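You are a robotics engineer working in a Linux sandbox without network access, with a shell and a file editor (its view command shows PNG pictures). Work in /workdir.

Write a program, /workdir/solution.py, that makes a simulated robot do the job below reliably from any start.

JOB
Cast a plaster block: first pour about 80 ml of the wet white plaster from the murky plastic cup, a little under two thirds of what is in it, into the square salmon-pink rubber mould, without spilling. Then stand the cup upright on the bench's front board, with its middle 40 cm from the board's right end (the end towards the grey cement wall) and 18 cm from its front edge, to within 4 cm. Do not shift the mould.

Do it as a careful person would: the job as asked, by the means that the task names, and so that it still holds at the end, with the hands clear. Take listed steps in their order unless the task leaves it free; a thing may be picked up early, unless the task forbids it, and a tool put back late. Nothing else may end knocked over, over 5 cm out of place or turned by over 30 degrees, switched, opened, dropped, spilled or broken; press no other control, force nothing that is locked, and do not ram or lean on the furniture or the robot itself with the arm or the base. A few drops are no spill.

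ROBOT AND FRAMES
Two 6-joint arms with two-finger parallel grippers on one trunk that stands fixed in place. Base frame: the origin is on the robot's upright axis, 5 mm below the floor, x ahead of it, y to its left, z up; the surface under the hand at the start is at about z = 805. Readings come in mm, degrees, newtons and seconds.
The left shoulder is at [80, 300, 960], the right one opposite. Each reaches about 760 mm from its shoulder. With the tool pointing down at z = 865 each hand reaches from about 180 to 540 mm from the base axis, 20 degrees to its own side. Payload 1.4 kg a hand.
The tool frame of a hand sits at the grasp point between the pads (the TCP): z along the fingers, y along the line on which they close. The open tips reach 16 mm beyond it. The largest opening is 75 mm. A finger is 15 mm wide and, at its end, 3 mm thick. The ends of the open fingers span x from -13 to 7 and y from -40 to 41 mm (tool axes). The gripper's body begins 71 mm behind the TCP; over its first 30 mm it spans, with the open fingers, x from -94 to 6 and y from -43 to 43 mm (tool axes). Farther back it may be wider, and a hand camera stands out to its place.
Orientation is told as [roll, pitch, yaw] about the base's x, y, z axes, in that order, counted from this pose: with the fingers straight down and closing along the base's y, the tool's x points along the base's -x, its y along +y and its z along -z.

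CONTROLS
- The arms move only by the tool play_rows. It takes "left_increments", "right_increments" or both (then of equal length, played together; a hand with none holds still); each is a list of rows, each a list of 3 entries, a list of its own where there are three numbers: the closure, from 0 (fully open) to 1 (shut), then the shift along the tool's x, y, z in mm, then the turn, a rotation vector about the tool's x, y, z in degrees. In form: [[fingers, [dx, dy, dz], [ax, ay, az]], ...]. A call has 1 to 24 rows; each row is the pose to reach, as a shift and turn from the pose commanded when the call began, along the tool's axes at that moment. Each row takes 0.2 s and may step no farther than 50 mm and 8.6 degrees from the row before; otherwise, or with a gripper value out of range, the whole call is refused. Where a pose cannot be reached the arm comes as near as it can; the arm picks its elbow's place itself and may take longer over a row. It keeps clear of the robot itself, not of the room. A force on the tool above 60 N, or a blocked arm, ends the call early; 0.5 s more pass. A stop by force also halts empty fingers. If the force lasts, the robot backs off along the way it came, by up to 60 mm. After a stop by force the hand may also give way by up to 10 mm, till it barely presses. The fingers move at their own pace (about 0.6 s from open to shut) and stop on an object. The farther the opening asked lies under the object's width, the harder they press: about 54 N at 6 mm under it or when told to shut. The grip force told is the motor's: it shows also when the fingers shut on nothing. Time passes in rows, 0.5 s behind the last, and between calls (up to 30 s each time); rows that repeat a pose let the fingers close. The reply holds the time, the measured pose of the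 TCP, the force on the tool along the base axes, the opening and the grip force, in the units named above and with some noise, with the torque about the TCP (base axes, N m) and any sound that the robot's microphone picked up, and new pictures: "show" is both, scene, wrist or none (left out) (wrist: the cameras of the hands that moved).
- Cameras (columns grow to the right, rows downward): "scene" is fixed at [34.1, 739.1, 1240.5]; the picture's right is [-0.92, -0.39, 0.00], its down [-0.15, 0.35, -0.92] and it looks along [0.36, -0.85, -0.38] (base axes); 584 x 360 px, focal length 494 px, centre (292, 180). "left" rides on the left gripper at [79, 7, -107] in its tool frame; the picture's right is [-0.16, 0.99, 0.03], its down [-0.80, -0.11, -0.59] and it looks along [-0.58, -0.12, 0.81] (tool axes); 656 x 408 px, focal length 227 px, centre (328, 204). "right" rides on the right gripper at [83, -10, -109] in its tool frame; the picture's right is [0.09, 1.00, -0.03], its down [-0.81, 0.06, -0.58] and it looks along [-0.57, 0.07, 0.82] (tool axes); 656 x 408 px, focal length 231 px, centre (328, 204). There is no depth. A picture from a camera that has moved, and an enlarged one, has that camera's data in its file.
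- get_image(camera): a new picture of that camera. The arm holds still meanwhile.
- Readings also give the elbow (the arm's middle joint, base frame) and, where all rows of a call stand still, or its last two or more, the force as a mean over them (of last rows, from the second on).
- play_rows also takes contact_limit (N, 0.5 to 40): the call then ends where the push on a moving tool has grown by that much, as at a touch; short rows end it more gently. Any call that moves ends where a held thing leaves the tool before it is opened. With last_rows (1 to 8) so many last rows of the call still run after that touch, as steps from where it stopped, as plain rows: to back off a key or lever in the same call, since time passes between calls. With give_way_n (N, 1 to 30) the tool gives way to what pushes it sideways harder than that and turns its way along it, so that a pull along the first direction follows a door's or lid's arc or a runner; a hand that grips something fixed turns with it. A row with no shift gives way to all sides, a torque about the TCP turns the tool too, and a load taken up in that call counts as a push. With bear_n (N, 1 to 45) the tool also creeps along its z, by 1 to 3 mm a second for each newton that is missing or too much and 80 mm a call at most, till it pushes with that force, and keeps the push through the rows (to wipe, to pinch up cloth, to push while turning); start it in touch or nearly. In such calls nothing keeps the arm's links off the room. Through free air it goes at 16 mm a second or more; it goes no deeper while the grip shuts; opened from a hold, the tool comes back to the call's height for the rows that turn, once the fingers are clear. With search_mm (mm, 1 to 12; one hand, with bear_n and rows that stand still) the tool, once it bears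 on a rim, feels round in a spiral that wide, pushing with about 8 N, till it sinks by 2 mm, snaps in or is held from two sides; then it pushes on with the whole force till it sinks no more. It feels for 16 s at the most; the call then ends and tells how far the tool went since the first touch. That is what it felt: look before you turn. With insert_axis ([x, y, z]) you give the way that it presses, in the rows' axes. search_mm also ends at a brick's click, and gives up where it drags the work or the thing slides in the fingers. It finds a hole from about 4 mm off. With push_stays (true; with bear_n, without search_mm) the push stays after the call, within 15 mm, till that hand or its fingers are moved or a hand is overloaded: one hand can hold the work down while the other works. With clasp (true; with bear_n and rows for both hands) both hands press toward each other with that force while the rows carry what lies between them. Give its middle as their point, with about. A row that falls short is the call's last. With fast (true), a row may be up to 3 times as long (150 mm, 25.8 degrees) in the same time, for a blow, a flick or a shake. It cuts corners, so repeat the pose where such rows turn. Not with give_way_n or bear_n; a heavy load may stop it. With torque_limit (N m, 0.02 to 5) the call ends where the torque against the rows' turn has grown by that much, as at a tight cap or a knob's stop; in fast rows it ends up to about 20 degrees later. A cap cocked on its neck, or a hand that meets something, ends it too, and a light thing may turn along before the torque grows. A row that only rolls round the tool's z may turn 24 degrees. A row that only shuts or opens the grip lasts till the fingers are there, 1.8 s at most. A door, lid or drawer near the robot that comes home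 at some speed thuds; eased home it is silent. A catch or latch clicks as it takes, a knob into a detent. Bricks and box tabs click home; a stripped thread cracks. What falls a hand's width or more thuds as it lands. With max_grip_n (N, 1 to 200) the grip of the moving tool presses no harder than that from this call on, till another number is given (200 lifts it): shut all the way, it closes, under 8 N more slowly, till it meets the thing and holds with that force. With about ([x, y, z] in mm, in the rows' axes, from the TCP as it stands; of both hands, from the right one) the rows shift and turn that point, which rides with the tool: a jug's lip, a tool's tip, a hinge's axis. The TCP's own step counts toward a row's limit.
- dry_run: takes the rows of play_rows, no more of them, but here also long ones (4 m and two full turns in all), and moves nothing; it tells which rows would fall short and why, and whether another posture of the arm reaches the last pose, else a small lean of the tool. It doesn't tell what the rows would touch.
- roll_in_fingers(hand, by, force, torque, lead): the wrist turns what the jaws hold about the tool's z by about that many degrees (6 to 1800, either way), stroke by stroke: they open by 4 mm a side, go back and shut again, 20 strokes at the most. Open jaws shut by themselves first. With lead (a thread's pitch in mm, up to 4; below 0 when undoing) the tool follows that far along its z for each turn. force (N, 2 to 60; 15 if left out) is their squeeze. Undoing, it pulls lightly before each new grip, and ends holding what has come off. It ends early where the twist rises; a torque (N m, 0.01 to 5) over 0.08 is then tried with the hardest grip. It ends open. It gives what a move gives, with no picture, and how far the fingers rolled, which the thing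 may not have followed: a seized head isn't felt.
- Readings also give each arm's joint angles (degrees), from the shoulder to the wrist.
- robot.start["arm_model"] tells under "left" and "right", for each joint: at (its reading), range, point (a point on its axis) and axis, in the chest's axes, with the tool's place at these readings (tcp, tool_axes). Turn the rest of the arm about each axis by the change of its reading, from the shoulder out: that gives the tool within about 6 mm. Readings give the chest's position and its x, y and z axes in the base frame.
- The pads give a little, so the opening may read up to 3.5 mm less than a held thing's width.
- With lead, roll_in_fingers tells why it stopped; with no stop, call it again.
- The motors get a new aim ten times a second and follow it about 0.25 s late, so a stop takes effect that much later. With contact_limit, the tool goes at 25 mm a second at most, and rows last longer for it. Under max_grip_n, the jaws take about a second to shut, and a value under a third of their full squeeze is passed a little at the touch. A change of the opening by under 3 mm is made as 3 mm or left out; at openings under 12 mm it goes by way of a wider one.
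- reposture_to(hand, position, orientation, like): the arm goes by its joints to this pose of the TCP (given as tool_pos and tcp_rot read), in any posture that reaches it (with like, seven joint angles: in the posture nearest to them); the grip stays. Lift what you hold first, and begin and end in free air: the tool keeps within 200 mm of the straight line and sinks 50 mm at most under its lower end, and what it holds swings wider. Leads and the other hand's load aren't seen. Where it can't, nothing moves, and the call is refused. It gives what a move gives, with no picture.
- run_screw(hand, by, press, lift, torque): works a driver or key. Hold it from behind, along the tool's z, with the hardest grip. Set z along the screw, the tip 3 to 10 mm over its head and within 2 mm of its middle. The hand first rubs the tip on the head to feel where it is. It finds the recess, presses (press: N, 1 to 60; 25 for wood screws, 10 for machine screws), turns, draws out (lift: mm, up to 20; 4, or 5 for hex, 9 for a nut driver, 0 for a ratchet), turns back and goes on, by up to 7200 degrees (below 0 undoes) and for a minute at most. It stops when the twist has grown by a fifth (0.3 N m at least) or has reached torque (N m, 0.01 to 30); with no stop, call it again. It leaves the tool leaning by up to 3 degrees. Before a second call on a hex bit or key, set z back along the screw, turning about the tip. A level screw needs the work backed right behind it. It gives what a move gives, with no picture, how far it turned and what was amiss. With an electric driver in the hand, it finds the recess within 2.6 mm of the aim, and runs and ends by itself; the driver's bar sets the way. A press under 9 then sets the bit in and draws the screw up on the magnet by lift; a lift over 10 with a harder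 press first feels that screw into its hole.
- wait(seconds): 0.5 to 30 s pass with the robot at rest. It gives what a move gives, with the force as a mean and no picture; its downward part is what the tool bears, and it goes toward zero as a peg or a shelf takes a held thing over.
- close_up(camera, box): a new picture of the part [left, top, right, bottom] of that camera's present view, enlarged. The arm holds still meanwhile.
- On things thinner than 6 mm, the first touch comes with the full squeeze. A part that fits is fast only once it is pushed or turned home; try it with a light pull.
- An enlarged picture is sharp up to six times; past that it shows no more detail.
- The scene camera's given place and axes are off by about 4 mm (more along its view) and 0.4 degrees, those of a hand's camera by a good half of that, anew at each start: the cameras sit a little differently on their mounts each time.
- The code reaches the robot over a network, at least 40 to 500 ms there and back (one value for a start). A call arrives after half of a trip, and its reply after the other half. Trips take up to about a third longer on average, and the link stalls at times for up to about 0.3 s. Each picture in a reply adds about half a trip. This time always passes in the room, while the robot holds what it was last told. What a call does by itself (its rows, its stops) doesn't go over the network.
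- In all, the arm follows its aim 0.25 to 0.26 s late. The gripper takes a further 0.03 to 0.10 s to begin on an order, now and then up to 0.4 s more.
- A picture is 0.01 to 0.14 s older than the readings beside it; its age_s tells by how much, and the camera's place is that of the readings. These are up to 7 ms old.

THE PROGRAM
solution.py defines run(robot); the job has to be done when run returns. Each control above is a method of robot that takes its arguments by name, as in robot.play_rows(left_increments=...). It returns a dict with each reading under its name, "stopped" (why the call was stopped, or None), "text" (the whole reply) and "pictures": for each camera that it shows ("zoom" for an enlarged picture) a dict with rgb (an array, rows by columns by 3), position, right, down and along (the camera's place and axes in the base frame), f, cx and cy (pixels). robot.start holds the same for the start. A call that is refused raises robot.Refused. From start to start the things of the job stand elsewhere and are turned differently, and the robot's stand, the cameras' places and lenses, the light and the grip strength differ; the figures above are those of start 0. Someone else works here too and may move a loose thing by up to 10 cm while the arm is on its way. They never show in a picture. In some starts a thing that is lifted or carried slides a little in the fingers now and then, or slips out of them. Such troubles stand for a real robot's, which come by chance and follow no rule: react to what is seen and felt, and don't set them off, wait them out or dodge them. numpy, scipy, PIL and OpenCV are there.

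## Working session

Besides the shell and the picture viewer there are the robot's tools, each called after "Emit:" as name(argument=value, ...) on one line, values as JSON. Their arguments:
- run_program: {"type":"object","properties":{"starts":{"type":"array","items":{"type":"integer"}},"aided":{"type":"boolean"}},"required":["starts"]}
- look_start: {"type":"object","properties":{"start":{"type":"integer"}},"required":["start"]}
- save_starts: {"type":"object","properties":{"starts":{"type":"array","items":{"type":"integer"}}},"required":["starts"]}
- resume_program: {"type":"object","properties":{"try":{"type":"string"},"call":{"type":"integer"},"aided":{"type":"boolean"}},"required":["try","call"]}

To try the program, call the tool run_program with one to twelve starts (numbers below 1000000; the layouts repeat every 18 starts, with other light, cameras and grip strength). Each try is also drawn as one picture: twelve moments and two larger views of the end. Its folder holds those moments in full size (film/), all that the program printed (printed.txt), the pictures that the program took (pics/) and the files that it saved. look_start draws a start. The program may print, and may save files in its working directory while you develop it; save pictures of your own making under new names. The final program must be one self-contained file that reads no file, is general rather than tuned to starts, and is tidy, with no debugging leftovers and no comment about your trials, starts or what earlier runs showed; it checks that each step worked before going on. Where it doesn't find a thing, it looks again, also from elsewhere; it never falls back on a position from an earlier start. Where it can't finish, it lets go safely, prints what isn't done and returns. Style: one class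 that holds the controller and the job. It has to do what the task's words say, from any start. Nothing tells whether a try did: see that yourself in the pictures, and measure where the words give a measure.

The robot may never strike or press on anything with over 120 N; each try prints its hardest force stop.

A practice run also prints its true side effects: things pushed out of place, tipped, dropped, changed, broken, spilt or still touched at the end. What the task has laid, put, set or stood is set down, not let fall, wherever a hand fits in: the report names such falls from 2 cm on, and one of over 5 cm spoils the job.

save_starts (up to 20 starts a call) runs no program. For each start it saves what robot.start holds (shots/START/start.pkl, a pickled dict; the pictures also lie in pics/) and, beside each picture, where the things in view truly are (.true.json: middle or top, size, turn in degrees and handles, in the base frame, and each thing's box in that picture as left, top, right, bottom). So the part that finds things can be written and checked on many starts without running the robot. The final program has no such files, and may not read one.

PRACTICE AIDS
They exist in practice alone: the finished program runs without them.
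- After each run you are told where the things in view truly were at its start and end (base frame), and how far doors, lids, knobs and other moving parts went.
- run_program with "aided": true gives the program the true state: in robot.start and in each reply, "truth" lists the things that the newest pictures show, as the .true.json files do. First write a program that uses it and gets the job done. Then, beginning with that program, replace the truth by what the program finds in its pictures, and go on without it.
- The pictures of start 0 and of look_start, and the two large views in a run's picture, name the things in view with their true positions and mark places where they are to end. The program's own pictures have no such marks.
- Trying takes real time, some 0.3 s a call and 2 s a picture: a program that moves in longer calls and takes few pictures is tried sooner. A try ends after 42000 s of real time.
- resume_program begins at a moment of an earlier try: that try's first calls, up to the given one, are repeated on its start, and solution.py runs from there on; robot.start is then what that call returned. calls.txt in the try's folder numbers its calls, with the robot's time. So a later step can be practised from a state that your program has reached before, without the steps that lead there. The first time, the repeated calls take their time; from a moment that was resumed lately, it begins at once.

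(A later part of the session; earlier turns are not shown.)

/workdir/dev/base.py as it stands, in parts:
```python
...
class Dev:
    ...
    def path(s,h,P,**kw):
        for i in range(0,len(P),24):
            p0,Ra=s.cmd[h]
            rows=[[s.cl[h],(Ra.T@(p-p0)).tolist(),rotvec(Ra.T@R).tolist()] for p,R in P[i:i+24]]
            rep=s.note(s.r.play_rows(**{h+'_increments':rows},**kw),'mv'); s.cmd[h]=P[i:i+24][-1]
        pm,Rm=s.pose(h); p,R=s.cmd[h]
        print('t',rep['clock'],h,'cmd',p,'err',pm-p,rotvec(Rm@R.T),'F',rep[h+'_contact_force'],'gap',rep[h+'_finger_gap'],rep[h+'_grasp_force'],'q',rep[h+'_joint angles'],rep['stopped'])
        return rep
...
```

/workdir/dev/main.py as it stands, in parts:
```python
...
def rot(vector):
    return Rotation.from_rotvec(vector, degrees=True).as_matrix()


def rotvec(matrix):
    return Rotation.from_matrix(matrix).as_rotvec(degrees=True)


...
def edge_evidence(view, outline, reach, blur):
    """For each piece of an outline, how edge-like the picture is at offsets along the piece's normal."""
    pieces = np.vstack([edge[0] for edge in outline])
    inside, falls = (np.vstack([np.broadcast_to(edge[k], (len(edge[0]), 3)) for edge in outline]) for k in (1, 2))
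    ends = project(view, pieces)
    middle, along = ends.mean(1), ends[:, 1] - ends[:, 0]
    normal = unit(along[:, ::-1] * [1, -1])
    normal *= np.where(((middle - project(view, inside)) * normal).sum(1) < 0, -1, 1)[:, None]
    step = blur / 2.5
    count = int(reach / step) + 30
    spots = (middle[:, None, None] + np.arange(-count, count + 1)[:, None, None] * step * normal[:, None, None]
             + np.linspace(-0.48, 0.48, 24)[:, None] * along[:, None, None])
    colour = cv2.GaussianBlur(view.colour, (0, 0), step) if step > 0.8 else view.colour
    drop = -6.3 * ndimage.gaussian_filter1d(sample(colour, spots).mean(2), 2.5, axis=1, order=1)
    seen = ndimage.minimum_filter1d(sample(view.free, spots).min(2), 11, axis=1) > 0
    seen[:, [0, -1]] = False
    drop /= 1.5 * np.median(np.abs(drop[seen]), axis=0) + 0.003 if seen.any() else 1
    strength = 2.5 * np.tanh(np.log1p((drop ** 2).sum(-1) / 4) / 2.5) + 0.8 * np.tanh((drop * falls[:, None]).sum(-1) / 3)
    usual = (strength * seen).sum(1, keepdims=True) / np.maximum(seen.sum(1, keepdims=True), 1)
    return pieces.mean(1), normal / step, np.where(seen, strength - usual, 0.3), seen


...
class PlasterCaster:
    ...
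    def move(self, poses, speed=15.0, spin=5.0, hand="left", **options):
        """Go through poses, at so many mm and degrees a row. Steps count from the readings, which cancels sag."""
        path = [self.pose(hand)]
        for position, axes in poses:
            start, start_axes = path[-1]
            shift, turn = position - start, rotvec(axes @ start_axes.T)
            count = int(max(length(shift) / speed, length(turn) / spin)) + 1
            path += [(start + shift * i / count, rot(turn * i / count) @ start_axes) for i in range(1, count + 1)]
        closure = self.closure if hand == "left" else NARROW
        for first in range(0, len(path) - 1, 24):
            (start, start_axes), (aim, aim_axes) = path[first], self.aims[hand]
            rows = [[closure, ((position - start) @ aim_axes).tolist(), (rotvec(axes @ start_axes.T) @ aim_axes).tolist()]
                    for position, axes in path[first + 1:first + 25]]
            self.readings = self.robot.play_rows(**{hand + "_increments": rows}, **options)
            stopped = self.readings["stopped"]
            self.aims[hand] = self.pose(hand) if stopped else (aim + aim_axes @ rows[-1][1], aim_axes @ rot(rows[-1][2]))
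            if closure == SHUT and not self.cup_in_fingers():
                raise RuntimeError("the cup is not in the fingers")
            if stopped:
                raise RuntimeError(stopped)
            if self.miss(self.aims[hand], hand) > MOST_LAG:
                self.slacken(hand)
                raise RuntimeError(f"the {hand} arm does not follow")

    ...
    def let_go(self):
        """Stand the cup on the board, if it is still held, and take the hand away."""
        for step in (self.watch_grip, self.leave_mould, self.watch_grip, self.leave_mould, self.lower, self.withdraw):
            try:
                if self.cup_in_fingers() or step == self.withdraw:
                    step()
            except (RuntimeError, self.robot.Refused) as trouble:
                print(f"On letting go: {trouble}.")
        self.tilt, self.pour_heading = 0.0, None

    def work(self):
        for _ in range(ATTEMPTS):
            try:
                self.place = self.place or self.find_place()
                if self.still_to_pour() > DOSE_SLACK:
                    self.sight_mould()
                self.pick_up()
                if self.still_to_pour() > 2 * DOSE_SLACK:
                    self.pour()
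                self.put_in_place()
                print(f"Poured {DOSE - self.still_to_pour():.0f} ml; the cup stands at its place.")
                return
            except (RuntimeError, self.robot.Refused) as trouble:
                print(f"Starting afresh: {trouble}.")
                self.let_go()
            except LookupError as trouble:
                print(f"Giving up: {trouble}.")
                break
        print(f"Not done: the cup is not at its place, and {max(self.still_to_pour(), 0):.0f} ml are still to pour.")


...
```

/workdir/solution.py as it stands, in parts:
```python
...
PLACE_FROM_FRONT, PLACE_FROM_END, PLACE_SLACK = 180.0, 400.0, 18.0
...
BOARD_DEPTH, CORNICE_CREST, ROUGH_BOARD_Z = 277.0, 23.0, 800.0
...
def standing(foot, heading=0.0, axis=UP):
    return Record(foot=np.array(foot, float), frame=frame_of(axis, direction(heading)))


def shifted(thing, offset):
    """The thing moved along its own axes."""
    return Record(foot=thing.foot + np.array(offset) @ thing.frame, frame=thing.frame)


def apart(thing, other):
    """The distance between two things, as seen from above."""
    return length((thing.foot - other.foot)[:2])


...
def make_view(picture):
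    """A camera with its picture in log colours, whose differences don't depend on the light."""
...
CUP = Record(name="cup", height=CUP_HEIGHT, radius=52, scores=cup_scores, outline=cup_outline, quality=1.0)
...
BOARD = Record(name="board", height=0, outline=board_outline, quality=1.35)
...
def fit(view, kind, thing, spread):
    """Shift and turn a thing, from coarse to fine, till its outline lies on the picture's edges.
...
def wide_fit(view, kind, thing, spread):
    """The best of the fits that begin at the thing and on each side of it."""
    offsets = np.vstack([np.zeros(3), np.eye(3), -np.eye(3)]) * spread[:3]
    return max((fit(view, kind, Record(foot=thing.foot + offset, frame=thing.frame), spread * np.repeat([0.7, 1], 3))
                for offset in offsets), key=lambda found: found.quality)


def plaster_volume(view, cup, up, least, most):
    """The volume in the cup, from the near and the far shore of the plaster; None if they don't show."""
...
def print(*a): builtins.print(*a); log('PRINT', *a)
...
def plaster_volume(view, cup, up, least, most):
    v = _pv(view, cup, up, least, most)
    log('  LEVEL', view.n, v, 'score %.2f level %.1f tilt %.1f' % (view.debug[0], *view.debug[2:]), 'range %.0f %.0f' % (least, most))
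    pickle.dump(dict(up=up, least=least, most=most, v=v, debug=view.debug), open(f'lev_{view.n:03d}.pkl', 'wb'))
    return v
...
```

```bash
cd /workdir/dev && cat hook.py res.py; ls /workdir /workdir/dev
```

```text
import pickle, traceback, time, builtins
np.set_printoptions(precision=1, suppress=True, linewidth=200)
LOG = open('log.txt', 'w')
def log(*a): builtins.print(*a, file=LOG, flush=True)
def print(*a): builtins.print(*a); log('PRINT', *a)
class Proxy:
    def __init__(s, r): s.r = r; s.start = r.start; s.Refused = r.Refused; s.T = {}; s.calls = 0; s.note(r.start)
    def note(s, rep):
        for t in rep.get('truth') or []: s.T[t['name']] = t
        if rep.get('pictures'): s.pic = list(rep['pictures'].values())[0]
        if rep.get('stopped') or 'sound' in rep.get('text', '').lower() or 'heard' in rep.get('text', '').lower(): log('TEXT', s.calls, rep.get('stopped'), rep['text'][:1500])
        return rep
    def __getattr__(s, n):
        def f(**k):
            s.calls += 1
            return s.note(getattr(s.r, n)(**k))
        return f
_pv = plaster_volume
def plaster_volume(view, cup, up, least, most):
    v = _pv(view, cup, up, least, most)
    log('  LEVEL', view.n, v, 'score %.2f level %.1f tilt %.1f' % (view.debug[0], *view.debug[2:]), 'range %.0f %.0f' % (least, most))
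    pickle.dump(dict(up=up, least=least, most=most, v=v, debug=view.debug), open(f'lev_{view.n:03d}.pkl', 'wb'))
    return v
class Dev(PlasterCaster):
    n = 0
    def where(s): return '>'.join(f.name for f in traceback.extract_stack()[:-2] if f.name in PlasterCaster.__dict__ and f.name not in ('work', 'move', 'view', 'measure'))
    def tr(s):
        c, m = s.robot.T.get('murky plastic cup'), s.robot.T.get('square block mould')
        return f"TRUE cup {c['centre']} t{c['tilt']} z{c['foot_top_z'][0]} mould {m['centre']}" if c and m else ''
    def view(s, camera, middle=None, radius=None, fingers=True):
        v = super().view(camera, middle, radius, fingers); s.n += 1; v.n = s.n
        g = s.grip
        pickle.dump(dict(pic=s.robot.pic, camera=camera, fingers=fingers, where=s.where(), T=dict(s.robot.T), tilt=s.tilt, grip=g and (g.foot, g.frame),
                         last={k: x for k, x in s.readings.items() if k not in ('pictures', 'text')}), open(f'v_{s.n:03d}.pkl', 'wb'))
        log(' view', s.n, camera, s.where(), s.tr())
        return v
    def measure(s, camera, kind, guess, shift, lean, fingers=True):
        r = super().measure(camera, kind, guess, shift, lean, fingers); t = s.debug
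        log('  FIT', s.n, camera, kind.name, 'ok' if r else 'NO', 'q%.2f' % t.quality, t.foot, 'd', t.foot - guess.foot, 'turn', rotvec(t.frame.T @ guess.frame), 'tilt %.1f' % angle_between(t.frame[2], UP))
        pickle.dump(dict(kind=kind.name, guess=(guess.foot, guess.frame), shift=shift, lean=lean, out=(t.foot, t.frame), q=t.quality, ok=bool(r)), open(f'fit_{s.n:03d}.pkl', 'wb'))
        return r
    def log_grip(s):
        g = s.grip; log('  GRIP tcp in cup', g.frame @ -g.foot, 'rot', rotvec(g.frame @ wall_grip(19).frame.T), 'gap', s.readings['left_finger_gap'], 't', s.readings['clock'], s.where(), 'tilt %.0f' % s.tilt)
    def log_board(s, view, b):
        log('  FIT', s.n, 'right board q%.2f' % b.quality, b.foot, rotvec(b.frame.T))
        pickle.dump(dict(kind='board', out=(b.foot, b.frame), q=b.quality, ok=b.quality > BOARD.quality), open(f'fit_{s.n:03d}.pkl', 'wb'))
    def move(s, poses, speed=15.0, spin=5.0, hand='left', **o):
        try: super().move(poses, speed, spin, hand, **o)
        finally:
            p, R = s.pose(hand); r = s.readings
            log('mv', s.robot.calls, 't', r['clock'], hand[0], s.where(), p, 'err', p - poses[-1][0], rotvec(R @ poses[-1][1].T), 'lead', s.aims[hand][0] - p, rotvec(s.aims[hand][1] @ R.T), 'F', r[hand + '_contact_force'], 'gap', r[hand + '_finger_gap'], r[hand + '_grasp_force'], 'tilt %.1f' % s.tilt)
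def run(robot):
    t = time.process_time(); d = Dev(Proxy(robot))
    def level(tag):
        for cams in (('scene',), ('right',)):
            c = d.measure(cams[0], CUP, d.place, 12, 2)
            if c: log('CHECK', tag, cams[0], plaster_volume(c.view, c, c.frame[2], 5, 175), '%.2f' % c.view.debug[0])
    try:
        d.work(); log('END poured', DOSE - d.still_to_pour(), 'content', d.content, 'clock', d.readings['clock'], 'cpu', time.process_time() - t, 'calls', d.robot.calls); level('end')
    except Exception:
        print(traceback.format_exc()[-900:])
import sys,glob,re,pickle
import numpy as np
for r in sorted(glob.glob(f'/workdir/runs/{sys.argv[1]}_*'),key=lambda s:(s.split('start')[0],int(s.split('start')[1]))):
    L=open(r+'/log.txt').read();V=sorted(glob.glob(r+'/v_*.pkl'))
    T=pickle.load(open(V[-1],'rb'))['T'];T0=pickle.load(open(V[0],'rb'))['T']
    b=T['right of the front board'];k=[x for x in b if 'yaw' in x or 'turn' in x][0];a=np.radians(b[k]);top=b.get('top') or b['centre']
    g=np.array(top[:2])+np.array([[np.cos(a),-np.sin(a)],[np.sin(a),np.cos(a)]])@[-130.5,40]
    c=T['murky plastic cup'];e=np.array(c['centre'][:2])-g
    dm=np.array(T['square block mould']['centre'])-T0['square block mould']['centre']
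    def q(p): 
        v=[float(x) for x in re.findall(p+r'(?: ok)? q(-?\d\.\d+)',L.split('END')[0])]
        return '%.2f'%min(v) if v else '-'
    z=[float(m[2])-float(m[3])+14 for m in re.finditer(r'view \d+ left (\S*carry\S*) TRUE cup .*? t\d+ z([\d.]+) mould \[.*, ([\d.]+)\]',L)] or [0]
    zl=[float(m[2])-float(m[3])+14 for m in re.finditer(r'view \d+ left (\S*lower) TRUE cup .*? t\d+ z([\d.]+) mould \[.*, ([\d.]+)\]',L)] or [0]
    lead=max(np.linalg.norm(np.array(x.split(),float)) for x in re.findall(r'lead \[(.*?)\]',L))
    print(r.split('start')[-1],'err %+.0f %+.0f'%tuple(e),'t%d'%c['tilt'],'dm %.0f'%np.linalg.norm(dm),'q',q('right board'),q('scene mould'),q('left mould'),q('left cup'),q('right cup'),'NO',''.join(a[0]+b[0]+' ' for a,b in re.findall(r'(\w+) (\w+) NO ',L)[:8]),
      'V',' '.join('%.0f'%float(x) if x!='None' else x for x in re.findall(r'LEVEL \d+ (\S+)',L)[:16]),'s',min([float(x) for x in re.findall(r'score (\S+)',L.split('END')[0])] or [0]),'lag',' '.join('%.0f'%float(x) for x in re.findall(r'POUR \S+ \S+ (\S+)',L)),'z %d..%d/%d'%(min(z),max(z),max(zl)),'lead %d'%lead)
/workdir:
dev
pics
runs
shots
solution.py
start0

/workdir/dev:
a1.py
a2.py
b1.py
b2.py
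base.py
data.py
e1.py
e2.py
e3.py
e4.py
feat.py
hook.py
kin.py
low.py
main.py
main_across.py
main_v2.py
main_v3.py
mont.py
ov.py
reach.py
reach2.py
reach3.py
rep.py
res.py
show.py
t1.py
t2.py
t3.py
t4.py
t5.py
t6.py
t7.py
t8.py
t9.py
util.py
vis.py
x1.py
x2.py
x3.py
x4.py
x5.py
xs.py
```

```bash
cd /workdir/dev && cp main.py main_v4.py && python3 - <<'EOF'
s = open('main.py').read()
def rep(a, b):
    global s
    assert s.count(a) == 1, a
    s = s.replace(a, b)
rep('''    strength = 2.5 * np.tanh(np.log1p((drop ** 2).sum(-1) / 4) / 2.5) + 0.8 * np.tanh((drop * falls[:, None]).sum(-1) / 3)
''', '''    strength = (2.5 * np.tanh(np.log1p((drop ** 2).sum(-1) / 4) / 2.5)
                + 0.8 * np.tanh((drop * falls[:, None]).sum(-1) / 3))
''')
rep('''            (start, start_axes), (aim, aim_axes) = path[first], self.aims[hand]
            rows = [[closure, ((position - start) @ aim_axes).tolist(), (rotvec(axes @ start_axes.T) @ aim_axes).tolist()]
                    for position, axes in path[first + 1:first + 25]]
''', '''            (start, start_axes), (aim, basis) = path[first], self.aims[hand]
            rows = [[closure, ((position - start) @ basis).tolist(), (rotvec(axes @ start_axes.T) @ basis).tolist()]
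                    for position, axes in path[first + 1:first + 25]]
''')
rep('''(aim + aim_axes @ rows[-1][1], aim_axes @ rot(rows[-1][2]))''', '''(aim + basis @ rows[-1][1], basis @ rot(rows[-1][2]))''')
rep('''        """Stand the cup on the board, if it is still held, and take the hand away."""
        for step in (self.watch_grip, self.leave_mould, self.watch_grip, self.leave_mould, self.lower, self.withdraw):
''', '''        """Stand the cup on the board, if it is still held, and take the hand away. Leaving the mould gets two goes."""
        for step in 2 * [self.watch_grip, self.leave_mould] + [self.lower, self.withdraw]:
''')
rep('''                print(f"Giving up: {trouble}.")
                break
''', '''                print(f"Giving up: {trouble}.")
                self.let_go()
                break
''')
open('main.py', 'w').write(s)
EOF
grep -v '#DEV' main.py > ../solution.py && cd .. && python3 -m py_compile solution.py && awk 'length>120{print FILENAME": "FNR": "length}' solution.py; grep -n 'log(\|debug\|open(\|pickle\|truth' solution.py; python3 -m pyflakes solution.py 2>&1 | head; wc -l solution.py; rm -rf __pycache__
```

```text
146:    r, g, b = np.moveaxis(np.log(picture["rgb"].astype(np.float32) + 10), 2, 0)
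python3.13: No module named pyflakes
769 solution.py
```

Emit:
run_program(starts=[108,109,110,111,112,113,114,115,116,117,118,119])

```text
start 108: the program ran to its end; ended at 108 s after 117 calls; force stops 0; side effects: none; picture: runs/025_start108/film.png
truly, at the start (base frame, mm): murky plastic cup middle [398.0, 25.0, 847.0], turned 69.0 degrees; square block mould middle [434.0, 204.0, 819.0], turned 58.0 degrees; right of the front board top [433.0, -204.0, 805.0], turned -86.0 degrees; front cornice mould middle [587.0, 463.0, 821.0], turned -86.0 degrees; back cornice mould middle [746.0, 474.0, 821.0], turned -86.0 degrees
truly, at the end (base frame, mm): murky plastic cup middle [464.0, -76.0, 847.0], turned 64.0 degrees; square block mould middle [434.0, 204.0, 819.0], turned 58.0 degrees; right of the front board top [433.0, -204.0, 805.0], turned -86.0 degrees; front cornice mould middle [587.0, 463.0, 821.0], turned -86.0 degrees
Poured 81 ml; the cup stands at its place.

start 109: the program ran to its end; ended at 172 s after 162 calls; force stops 0; side effects: none; picture: runs/025_start109/film.png
truly, at the start (base frame, mm): murky plastic cup middle [445.0, -17.0, 837.0], turned 49.0 degrees; square block mould middle [424.0, 237.0, 809.0], turned -46.0 degrees; right of the front board top [476.0, -211.0, 795.0], turned -89.0 degrees
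truly, at the end (base frame, mm): murky plastic cup middle [518.0, -83.0, 837.0], turned 45.0 degrees; square block mould middle [424.0, 237.0, 809.0], turned -46.0 degrees; right of the front board top [476.0, -211.0, 795.0], turned -89.0 degrees
Poured 77 ml; the cup stands at its place.

start 110: the program ran to its end; ended at 145 s after 141 calls; force stops 0; side effects: none; picture: runs/025_start110/film.png
truly, at the start (base frame, mm): murky plastic cup middle [422.0, -48.0, 840.0], turned -61.0 degrees; square block mould middle [492.0, 201.0, 811.0], turned -101.0 degrees; right of the front board top [413.0, -250.0, 797.0], turned -96.0 degrees; front cornice mould middle [681.0, 379.0, 813.0], turned -96.0 degrees
truly, at the end (base frame, mm): murky plastic cup middle [469.0, -134.0, 840.0], turned -74.0 degrees; square block mould middle [492.0, 201.0, 811.0], turned -101.0 degrees; right of the front board top [413.0, -250.0, 797.0], turned -96.0 degrees; front cornice mould middle [681.0, 379.0, 813.0], turned -96.0 degrees
Poured 87 ml; the cup stands at its place.

start 111: the program ran to its end; ended at 171 s after 202 calls; force stops 0; side effects: none; picture: runs/025_start111/film.png
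truly, at the start (base frame, mm): murky plastic cup middle [362.0, 24.0, 840.0], turned 12.0 degrees; square block mould middle [493.0, 315.0, 812.0], turned -96.0 degrees; right of the front board top [413.0, -226.0, 798.0], turned -93.0 degrees; front cornice mould middle [648.0, 417.0, 814.0], turned -93.0 degrees; back cornice mould middle [807.0, 409.0, 814.0], turned -93.0 degrees
truly, at the end (base frame, mm): murky plastic cup middle [461.0, -103.0, 840.0], turned 5.0 degrees; square block mould middle [493.0, 315.0, 812.0], turned -96.0 degrees; right of the front board top [413.0, -226.0, 798.0], turned -93.0 degrees; front cornice mould middle [648.0, 417.0, 814.0], turned -93.0 degrees
Starting afresh: the cup has slid in the fingers.
Poured 80 ml; the cup stands at its place.

start 112: the program ran to its end; ended at 185 s after 198 calls; force stops 0; side effects: none; picture: runs/025_start112/film.png
truly, at the start (base frame, mm): murky plastic cup middle [424.0, -27.0, 852.0], turned 77.0 degrees; square block mould middle [478.0, 215.0, 823.0], turned -16.0 degrees; right of the front board top [409.0, -291.0, 809.0], turned -96.0 degrees; front cornice mould middle [678.0, 338.0, 825.0], turned -96.0 degrees; back cornice mould middle [837.0, 321.0, 825.0], turned -96.0 degrees
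truly, at the end (base frame, mm): murky plastic cup middle [467.0, -172.0, 852.0], turned 74.0 degrees; square block mould middle [478.0, 215.0, 823.0], turned -16.0 degrees; right of the front board top [409.0, -291.0, 809.0], turned -96.0 degrees; front cornice mould middle [678.0, 338.0, 825.0], turned -96.0 degrees
Starting afresh: the cup is not to be seen at its place.
Poured 83 ml; the cup stands at its place.

start 113: the program ran to its end; ended at 133 s after 112 calls; force stops 0; side effects: none; picture: runs/025_start113/film.png
truly, at the start (base frame, mm): murky plastic cup middle [473.0, 54.0, 844.0], turned 117.0 degrees; square block mould middle [389.0, 205.0, 816.0], turned 3.0 degrees; right of the front board top [467.0, -182.0, 802.0], turned -87.0 degrees; front cornice mould middle [636.0, 480.0, 818.0], turned -87.0 degrees
truly, at the end (base frame, mm): murky plastic cup middle [503.0, -54.0, 844.0], turned 116.0 degrees; square block mould middle [389.0, 205.0, 816.0], turned 3.0 degrees; right of the front board top [467.0, -182.0, 802.0], turned -87.0 degrees
Poured 77 ml; the cup stands at its place.

start 114: the program ran to its end; ended at 138 s after 161 calls; force stops 0; side effects: none; picture: runs/025_start114/film.png
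truly, at the start (base frame, mm): murky plastic cup middle [473.0, 148.0, 851.0], turned -170.0 degrees; square block mould middle [323.0, 284.0, 822.0], turned 78.0 degrees; right of the front board top [437.0, -166.0, 808.0], turned -84.0 degrees; front cornice mould middle [566.0, 506.0, 824.0], turned -84.0 degrees; back cornice mould middle [725.0, 523.0, 824.0], turned -84.0 degrees
truly, at the end (base frame, mm): murky plastic cup middle [459.0, -43.0, 851.0], turned -170.0 degrees; square block mould middle [323.0, 284.0, 822.0], turned 78.0 degrees; right of the front board top [437.0, -166.0, 808.0], turned -84.0 degrees; front cornice mould middle [566.0, 506.0, 824.0], turned -84.0 degrees
Poured 80 ml; the cup stands at its place.

start 115: the program ran to its end; ended at 192 s after 217 calls; force stops 0; side effects: none; picture: runs/025_start115/film.png
truly, at the start (base frame, mm): murky plastic cup middle [415.0, -101.0, 838.0], turned -157.0 degrees; square block mould middle [464.0, 239.0, 809.0], turned -175.0 degrees; right of the front board top [462.0, -279.0, 795.0], turned -90.0 degrees
truly, at the end (base frame, mm): murky plastic cup middle [501.0, -148.0, 838.0], turned -156.0 degrees; square block mould middle [464.0, 239.0, 809.0], turned -175.0 degrees; right of the front board top [462.0, -279.0, 795.0], turned -90.0 degrees; front cornice mould middle [662.0, 376.0, 811.0], turned -90.0 degrees
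Starting afresh: the cup is not to be seen at its place.
Poured 82 ml; the cup stands at its place.

start 116: the program ran to its end; ended at 167 s after 178 calls; force stops 0; side effects: none; picture: runs/025_start116/film.png
truly, at the start (base frame, mm): murky plastic cup middle [505.0, -52.0, 836.0], turned -128.0 degrees; square block mould middle [534.0, 203.0, 808.0], turned -106.0 degrees; right of the front board top [471.0, -277.0, 794.0], turned -94.0 degrees
truly, at the end (base frame, mm): murky plastic cup middle [523.0, -156.0, 836.0], turned -129.0 degrees; square block mould middle [534.0, 203.0, 808.0], turned -106.0 degrees; right of the front board top [471.0, -277.0, 794.0], turned -94.0 degrees
Starting afresh: the cup is not to be seen at its place.
Poured 76 ml; the cup stands at its place.

start 117: the program ran to its end; ended at 163 s after 129 calls; force stops 0; side effects: none; picture: runs/025_start117/film.png
truly, at the start (base frame, mm): murky plastic cup middle [464.0, 72.0, 840.0], turned 66.0 degrees; square block mould middle [456.0, 324.0, 811.0], turned 10.0 degrees; right of the front board top [461.0, -196.0, 797.0], turned -88.0 degrees; front cornice mould middle [635.0, 465.0, 813.0], turned -88.0 degrees; back cornice mould middle [795.0, 472.0, 813.0], turned -88.0 degrees
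truly, at the end (base frame, mm): murky plastic cup middle [496.0, -65.0, 840.0], turned 58.0 degrees; square block mould middle [456.0, 324.0, 811.0], turned 10.0 degrees; right of the front board top [461.0, -196.0, 797.0], turned -88.0 degrees; front cornice mould middle [635.0, 465.0, 813.0], turned -88.0 degrees
Poured 80 ml; the cup stands at its place.

start 118: the program ran to its end; ended at 135 s after 151 calls; force stops 0; side effects: none; picture: runs/025_start118/film.png
truly, at the start (base frame, mm): murky plastic cup middle [404.0, 30.0, 850.0], turned 58.0 degrees; square block mould middle [346.0, 181.0, 822.0], turned -125.0 degrees; right of the front board top [403.0, -223.0, 808.0], turned -89.0 degrees; front cornice mould middle [592.0, 435.0, 824.0], turned -89.0 degrees; back cornice mould middle [752.0, 438.0, 824.0], turned -89.0 degrees
truly, at the end (base frame, mm): murky plastic cup middle [446.0, -96.0, 850.0], turned 56.0 degrees; square block mould middle [346.0, 181.0, 822.0], turned -125.0 degrees; right of the front board top [403.0, -223.0, 808.0], turned -89.0 degrees; front cornice mould middle [592.0, 435.0, 824.0], turned -89.0 degrees
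Poured 80 ml; the cup stands at its place.

start 119: the program ran to its end; ended at 131 s after 141 calls; force stops 0; side effects: none; picture: runs/025_start119/film.png
truly, at the start (base frame, mm): murky plastic cup middle [420.0, 118.0, 837.0], turned -7.0 degrees; square block mould middle [419.0, 274.0, 808.0], turned 67.0 degrees; right of the front board top [445.0, -224.0, 794.0], turned -85.0 degrees; front cornice mould middle [594.0, 444.0, 810.0], turned -85.0 degrees
truly, at the end (base frame, mm): murky plastic cup middle [468.0, -110.0, 837.0], turned -7.0 degrees; square block mould middle [419.0, 274.0, 808.0], turned 67.0 degrees; right of the front board top [445.0, -224.0, 794.0], turned -85.0 degrees; front cornice mould middle [594.0, 444.0, 810.0], turned -85.0 degrees
Poured 80 ml; the cup stands at its place.
```

```bash
cd /workdir && cp solution.py dev/solution_run025.py && python3 - <<'EOF'
import numpy as np
R = {108:((464,-76),(433,-204),-86),109:((518,-83),(476,-211),-89),110:((469,-134),(413,-250),-96),111:((461,-103),(413,-226),-93),
112:((467,-172),(409,-291),-96),113:((503,-54),(467,-182),-87),114:((459,-43),(437,-166),-84),115:((501,-148),(462,-279),-90),
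116:((523,-156),(471,-277),-94),117:((496,-65),(461,-196),-88),118:((446,-96),(403,-223),-89),119:((468,-110),(445,-224),-85)}
for s,(c,t,a) in R.items():
    a=np.radians(a); g=np.array(t)+np.array([[np.cos(a),-np.sin(a)],[np.sin(a),np.cos(a)]])@[-130.5,40]
    e=np.array(c)-g; print(s,e.round(0),round(np.linalg.norm(e)))
EOF
ls runs/025_start112 runs/025_start112/pics | head -120; cat runs/025_start112/calls.txt | cut -c1-150 | sed -n 120,200p
```

```text
108 [ 0. -5.] 5
109 [ 4. -3.] 5
110 [  3. -10.] 10
111 [ 1. -5.] 5
112 [ 5. -7.] 8
113 [ 3. -4.] 5
114 [ -4. -11.] 12
115 [-1.  0.] 1
116 [ 3. -6.] 7
117 [-0. -1.] 1
118 [ 5. -4.] 7
119 [ -5. -19.] 20
runs/025_start112:
calls.txt
film
film.png
pics
printed.txt
solution.py

runs/025_start112/pics:
000_left.json
000_left.png
000_right.json
000_right.png
000_scene.json
000_scene.png
002_right.json
002_right.png
005_scene.json
005_scene.png
006_left.json
006_left.png
007_right.json
007_right.png
008_scene.json
008_scene.png
009_zoom.json
009_zoom.png
011_left.json
011_left.png
012_zoom.json
012_zoom.png
015_scene.json
015_scene.png
016_left.json
016_left.png
017_right.json
017_right.png
018_scene.json
018_scene.png
019_zoom.json
019_zoom.png
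020_right.json
020_right.png
021_zoom.json
021_zoom.png
024_left.json
024_left.png
025_zoom.json
025_zoom.png
028_left.json
028_left.png
029_zoom.json
029_zoom.png
033_left.json
033_left.png
034_zoom.json
034_zoom.png
042_left.json
042_left.png
043_zoom.json
043_zoom.png
049_left.json
049_left.png
050_zoom.json
050_zoom.png
051_scene.json
051_scene.png
052_scene.json
052_scene.png
053_zoom.json
053_zoom.png
056_left.json
056_left.png
057_zoom.json
057_zoom.png
058_scene.json
058_scene.png
059_scene.json
059_scene.png
060_zoom.json
060_zoom.png
062_left.json
062_left.png
063_zoom.json
063_zoom.png
064_scene.json
064_scene.png
065_scene.json
065_scene.png
066_zoom.json
066_zoom.png
068_left.json
068_left.png
069_zoom.json
069_zoom.png
075_scene.json
075_scene.png
076_scene.json
076_scene.png
077_zoom.json
077_zoom.png
078_left.json
078_left.png
079_zoom.json
079_zoom.png
085_left.json
085_left.png
086_zoom.json
086_zoom.png
090_left.json
090_left.png
091_zoom.json
091_zoom.png
093_scene.json
093_scene.png
094_scene.json
094_scene.png
095_zoom.json
095_zoom.png
096_left.json
120 114.5 s play_rows
121 114.6 s get_image
122 114.8 s close_up
123 116.8 s play_rows
124 116.9 s get_image
125 117.0 s close_up
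126 119.0 s play_rows
127 119.0 s get_image
128 119.2 s close_up
129 121.7 s play_rows
130 121.8 s get_image
131 121.9 s close_up
132 123.5 s play_rows
133 123.6 s get_image
134 123.8 s close_up
135 124.7 s play_rows
136 125.5 s play_rows
137 126.3 s play_rows
138 127.2 s play_rows
139 128.0 s play_rows
140 128.8 s play_rows
141 129.6 s play_rows
142 130.4 s play_rows
143 131.3 s reposture_to
144 133.3 s play_rows
145 135.9 s play_rows
146 138.9 s play_rows
147 139.0 s get_image
148 139.1 s close_up
149 140.6 s play_rows
150 141.4 s play_rows
151 141.5 s get_image
152 141.7 s get_image
153 141.9 s get_image
154 142.1 s get_image
155 142.2 s close_up
156 143.0 s get_image
157 143.1 s close_up
158 147.8 s play_rows
159 148.6 s play_rows
160 148.7 s get_image
161 148.8 s close_up
162 151.6 s play_rows
163 152.4 s play_rows
164 152.5 s get_image
165 152.7 s close_up
166 155.2 s play_rows
167 156.3 s play_rows
168 156.4 s get_image
169 156.5 s close_up
170 157.5 s play_rows
171 158.3 s play_rows
172 159.1 s play_rows
173 159.9 s play_rows
174 160.7 s play_rows
175 161.6 s play_rows
176 161.7 s get_image
177 161.8 s close_up
178 164.8 s play_rows
179 165.8 s play_rows
180 166.6 s play_rows
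181 166.7 s get_image
182 166.8 s close_up
183 169.1 s play_rows
184 170.1 s play_rows
185 170.2 s get_image
186 170.4 s close_up
187 171.3 s play_rows
188 172.1 s play_rows
189 172.9 s play_rows
190 173.7 s play_rows
191 174.6 s play_rows
192 175.4 s play_rows
193 176.2 s reposture_to
194 178.4 s play_rows
195 181.0 s play_rows
196 184.3 s play_rows
197 184.3 s get_image
198 184.5 s close_up
```

View /workdir/runs/025_start112/film.png

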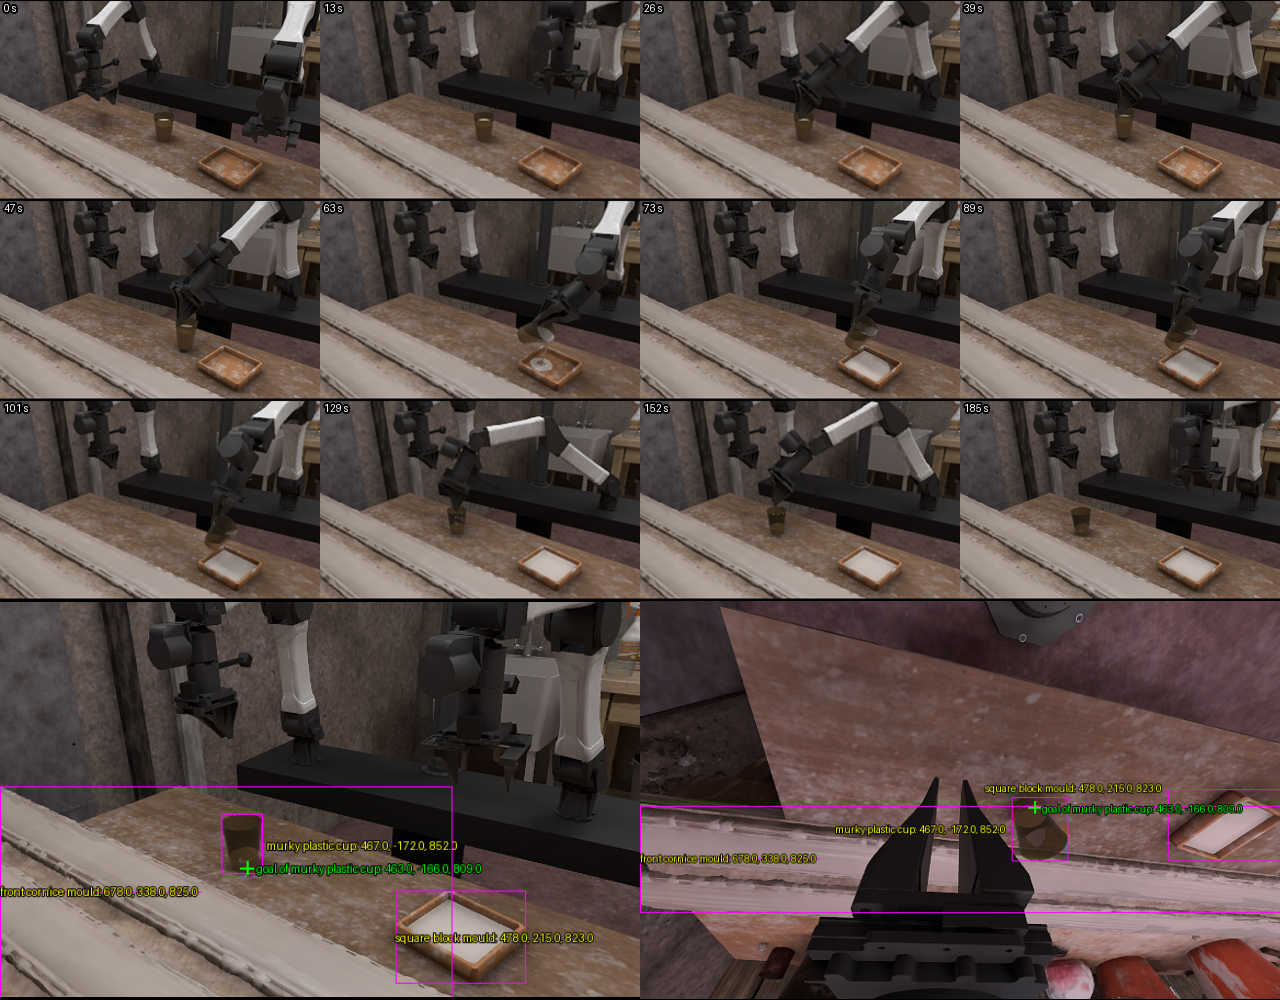

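```bash
cd /workdir && cat runs/025_start112/pics/148_zoom.json | head -c 900; echo; cat > dev/after.py <<'EOF'
"""Offline checks on an unaided try from its saved pictures."""
import sys, glob, json, re, os
import numpy as np
from PIL import Image
sys.path.insert(0, '/workdir'); sys.dont_write_bytecode = True
from solution import *
np.set_printoptions(precision=0, suppress=True)
def load(p):
    j = json.load(open(p[:-4] + '.json')); j = j.get('camera', j) if isinstance(j.get('camera'), dict) else j
    j['rgb'] = np.array(Image.open(p).convert('RGB')); return make_view(j)
for r in sys.argv[1:]:
    calls = [l.split() for l in open(r + '/calls.txt') if l[0].isdigit()]
    rights = sorted(glob.glob(r + '/pics/*_right.png'))
    v = load(rights[1])
    board = max((fit(v, BOARD, standing([x, y, ROUGH_BOARD_Z]), [25, 25, 9, 2, 2, 5]) for x in range(230, 360, 60) for y in range(-620, -370, 60)), key=lambda b: b.quality)
    place = shifted(board, [PLACE_FROM_FRONT, PLACE_FROM_END, 0])
    print(r, 'place', place.foot, 'q%.2f' % board.quality)
    for c in calls:
        if c[-1] == 'reposture_to':
            n = next(int(d[0]) for d in calls if int(d[0]) > int(c[0]) and d[-1] == 'close_up')
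            z = load(f'{r}/pics/{n:03d}_zoom.png')
            cup = wide_fit(z, CUP, place, np.array([12, 12, 12, 1, 1, 0.]))
            print('  call', n, 'q%.2f' % cup.quality, 'off', cup.foot - place.foot, 'apart %.0f' % apart(cup, place), 'vol', plaster_volume(z, cup, cup.frame[2], 5, 175))
EOF
python3 dev/after.py runs/025_start112 runs/025_start115 runs/025_start116 runs/025_start119 runs/025_start110
```

```text
{"position": [356.4, -39.7, 951.7], "right": [0.7822, 0.5936, 0.1892], "down": [0.0945, -0.4133, 0.9057], "along": [0.6159, -0.6904, -0.3794], "f": 519.9, "cx": 256.1, "cy": 315.3, "age_s": 0.036}
runs/025_start112 place [ 462. -178.  809.] q1.78
  call 148 q0.79 off [12. 50. 12.] apart 51 vol 43.992605452841836
  call 198 q1.16 off [ 2.  6. 12.] apart 6 vol 7.770311769723161
runs/025_start115 place [ 506. -160.  787.] q1.47Traceback (most recent call last):
  File "/workdir/dev/after.py", line 21, in <module>
    z = load(f'{r}/pics/{n:03d}_zoom.png')
  File "/workdir/dev/after.py", line 9, in load
    j = json.load(open(p[:-4] + '.json')); j = j.get('camera', j) if isinstance(j.get('camera'), dict) else j
                  ~~~~^^^^^^^^^^^^^^^^^^
FileNotFoundError: [Errno 2] No such file or directory: 'runs/025_start115/pics/161_zoom.json'
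```

```bash
cd /workdir && ls runs/025_start112/pics/*.png | sed 's/.*\///' | tr '\n' ' '; echo; head -30 runs/025_start112/calls.txt | tr '\n' ';'
```

```text
000_left.png 000_right.png 000_scene.png 002_right.png 005_scene.png 006_left.png 007_right.png 008_scene.png 009_zoom.png 011_left.png 012_zoom.png 015_scene.png 016_left.png 017_right.png 018_scene.png 019_zoom.png 020_right.png 021_zoom.png 024_left.png 025_zoom.png 028_left.png 029_zoom.png 033_left.png 034_zoom.png 042_left.png 043_zoom.png 049_left.png 050_zoom.png 051_scene.png 052_scene.png 053_zoom.png 056_left.png 057_zoom.png 058_scene.png 059_scene.png 060_zoom.png 062_left.png 063_zoom.png 064_scene.png 065_scene.png 066_zoom.png 068_left.png 069_zoom.png 075_scene.png 076_scene.png 077_zoom.png 078_left.png 079_zoom.png 085_left.png 086_zoom.png 090_left.png 091_zoom.png 093_scene.png 094_scene.png 095_zoom.png 096_left.png 097_zoom.png 102_left.png 103_zoom.png 107_left.png 108_zoom.png 109_scene.png 110_scene.png 111_zoom.png 112_scene.png 113_zoom.png 114_left.png 115_zoom.png 120_left.png 121_zoom.png 125_left.png 126_zoom.png 131_left.png 132_zoom.png 137_left.png 138_zoom.png 140_left.png 141_zoom.png 143_left.png 144_zoom.png 147_left.png 148_zoom.png 150_left.png 151_zoom.png 166_right.png 167_zoom.png 170_scene.png 171_left.png 172_right.png 173_scene.png 174_zoom.png 175_right.png 176_zoom.png 179_left.png 180_zoom.png 184_left.png 185_zoom.png 188_left.png 189_zoom.png 197_left.png 198_zoom.png 202_left.png 203_zoom.png 207_left.png 208_zoom.png 220_right.png 221_zoom.png 
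1 1.8 s play_rows;2 1.9 s get_image;3 5.9 s play_rows;4 6.0 s get_image;5 6.5 s get_image;6 7.0 s get_image;7 7.5 s get_image;8 7.7 s close_up;9 10.4 s play_rows;10 10.6 s get_image;11 10.7 s close_up;12 13.3 s play_rows;13 13.4 s get_image;14 13.7 s get_image;15 13.9 s get_image;16 14.1 s get_image;17 14.2 s close_up;18 15.1 s get_image;19 15.3 s close_up;20 19.5 s play_rows;21 19.6 s get_image;22 19.8 s close_up;23 22.7 s play_rows;24 23.5 s play_rows;25 23.6 s get_image;26 23.8 s close_up;27 26.3 s play_rows;28 27.1 s play_rows;29 27.2 s get_image;30 27.3 s close_up;
```

```bash
cd /workdir && python3 - <<'EOF'
s = open('dev/after.py').read()
i = s.index("    for c in calls:")
s = s[:i] + '''    pics = sorted(glob.glob(r + '/pics/*.png')); num = [int(os.path.basename(p)[:3]) for p in pics]
    for k, p in enumerate(pics):
        if p.endswith('right.png') and num[k] - num[k - 1] > 5 and k + 1 < len(pics):
            z = load(pics[k + 1])
            cup = wide_fit(z, CUP, place, np.array([12, 12, 12, 1, 1, 0.]))
            print('  pic', num[k + 1], 'q%.2f' % cup.quality, 'off', cup.foot - place.foot, 'apart %.0f' % apart(cup, place), 'vol', plaster_volume(z, cup, cup.frame[2], 5, 175))
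'''
open('dev/after.py', 'w').write(s)
EOF
python3 dev/after.py runs/025_start*
```

```text
runs/025_start108 place [472. -66. 820.] q1.63
  pic 133 q1.88 off [ 0. -4. -1.] apart 4 vol 39.672607427036844
runs/025_start109 place [509. -83. 789.] q1.60
  pic 185 q1.56 off [ 4. -0.  1.] apart 4 vol 45.86426902497299
runs/025_start110 place [ 451. -134.  783.] q1.80
  pic 159 q1.41 off [ 2. -6.  1.] apart 6 vol 35.43498183145919
runs/025_start111 place [ 454. -106.  791.] q1.72
  pic 222 q1.88 off [ 2. -2. -1.] apart 3 vol 43.992605452841836
runs/025_start112 place [ 462. -178.  809.] q1.78
  pic 167 q1.64 off [-27.  40.  -2.] apart 49 vol 39.672607427036844
  pic 221 q1.65 off [ 4. -3.  0.] apart 4 vol 40.902307213035904
runs/025_start113 place [499. -55. 793.] q1.27
  pic 130 q1.78 off [ 1. -2. -1.] apart 2 vol 46.49091113531989
runs/025_start114 place [469. -44. 813.] q1.35
  pic 179 q1.36 off [ -2. -11.  -9.] apart 11 vol 42.749235866301824
runs/025_start115 place [ 506. -160.  787.] q1.47
  pic 179 q0.96 off [-3. -3. -0.] apart 4 vol 43.992605452841836
  pic 240 q0.98 off [-2.  2. -0.] apart 3 vol 45.24066977396704
runs/025_start116 place [ 511. -152.  790.] q1.48
  pic 144 q1.57 off [-16.  23.  -0.] apart 28 vol 45.86426902497299
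  pic 199 q1.49 off [ 3. -3. -1.] apart 4 vol 46.49091113531989
runs/025_start117 place [505. -67. 799.] q1.44
  pic 149 q1.93 off [0. 1. 1.] apart 1 vol 45.24066977396704
runs/025_start118 place [434. -88. 812.] q1.66
  pic 169 q1.52 off [ 6. -1. -1.] apart 6 vol 44.617704318946636
runs/025_start119 place [ 482. -100.  794.] q1.56
  pic 160 q1.30 off [ -4. -14.  -3.] apart 14 vol 37.850123764002625
```

```bash
cd /workdir && python3 - <<'EOF'
from PIL import Image
import glob
a = Image.open('runs/025_start115/pics/179_zoom.png').convert('RGB'); a.thumbnail((656, 408))
ims = [a] + [Image.open(p).convert('RGB') for p in ['runs/025_start115/pics/178_right.png', 'runs/025_start113/pics/002_right.png', 'runs/025_start114/pics/002_right.png']]
m = Image.new('RGB', (1312, 816))
for i, im in enumerate(ims): m.paste(im, (656 * (i % 2), 408 * (i // 2)))
m.save('dev/m025.png')
EOF
for r in runs/02[0-4]_*; do echo -n "$(basename $r): "; grep 'right board' $r/log.txt | sed 's/.*board q//' | awk '{printf "%s ", $1}'; echo; done | column -c 160; for r in runs/025_*; do echo -n "$(basename $r): "; ls $r/pics | grep -E '^00[1-7]_.*png' | tr '\n' ' '; echo; done
```

```text
025_start108: 002_right.png 005_scene.png 006_left.png 007_right.png 
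025_start109: 002_right.png 005_scene.png 006_left.png 007_right.png 
025_start110: 002_right.png 005_scene.png 006_left.png 007_right.png 
025_start111: 002_right.png 005_scene.png 006_left.png 007_right.png 
025_start112: 002_right.png 005_scene.png 006_left.png 007_right.png 
025_start113: 002_right.png 005_scene.png 006_left.png 007_right.png 
025_start114: 002_right.png 005_scene.png 006_left.png 007_right.png 
025_start115: 002_right.png 005_scene.png 006_left.png 007_right.png 
025_start116: 002_right.png 005_scene.png 006_left.png 007_right.png 
025_start117: 002_right.png 005_scene.png 006_left.png 007_right.png 
025_start118: 002_right.png 005_scene.png 006_left.png 007_right.png 
025_start119: 002_right.png 005_scene.png 006_left.png 007_right.png bash: column: command not found
```

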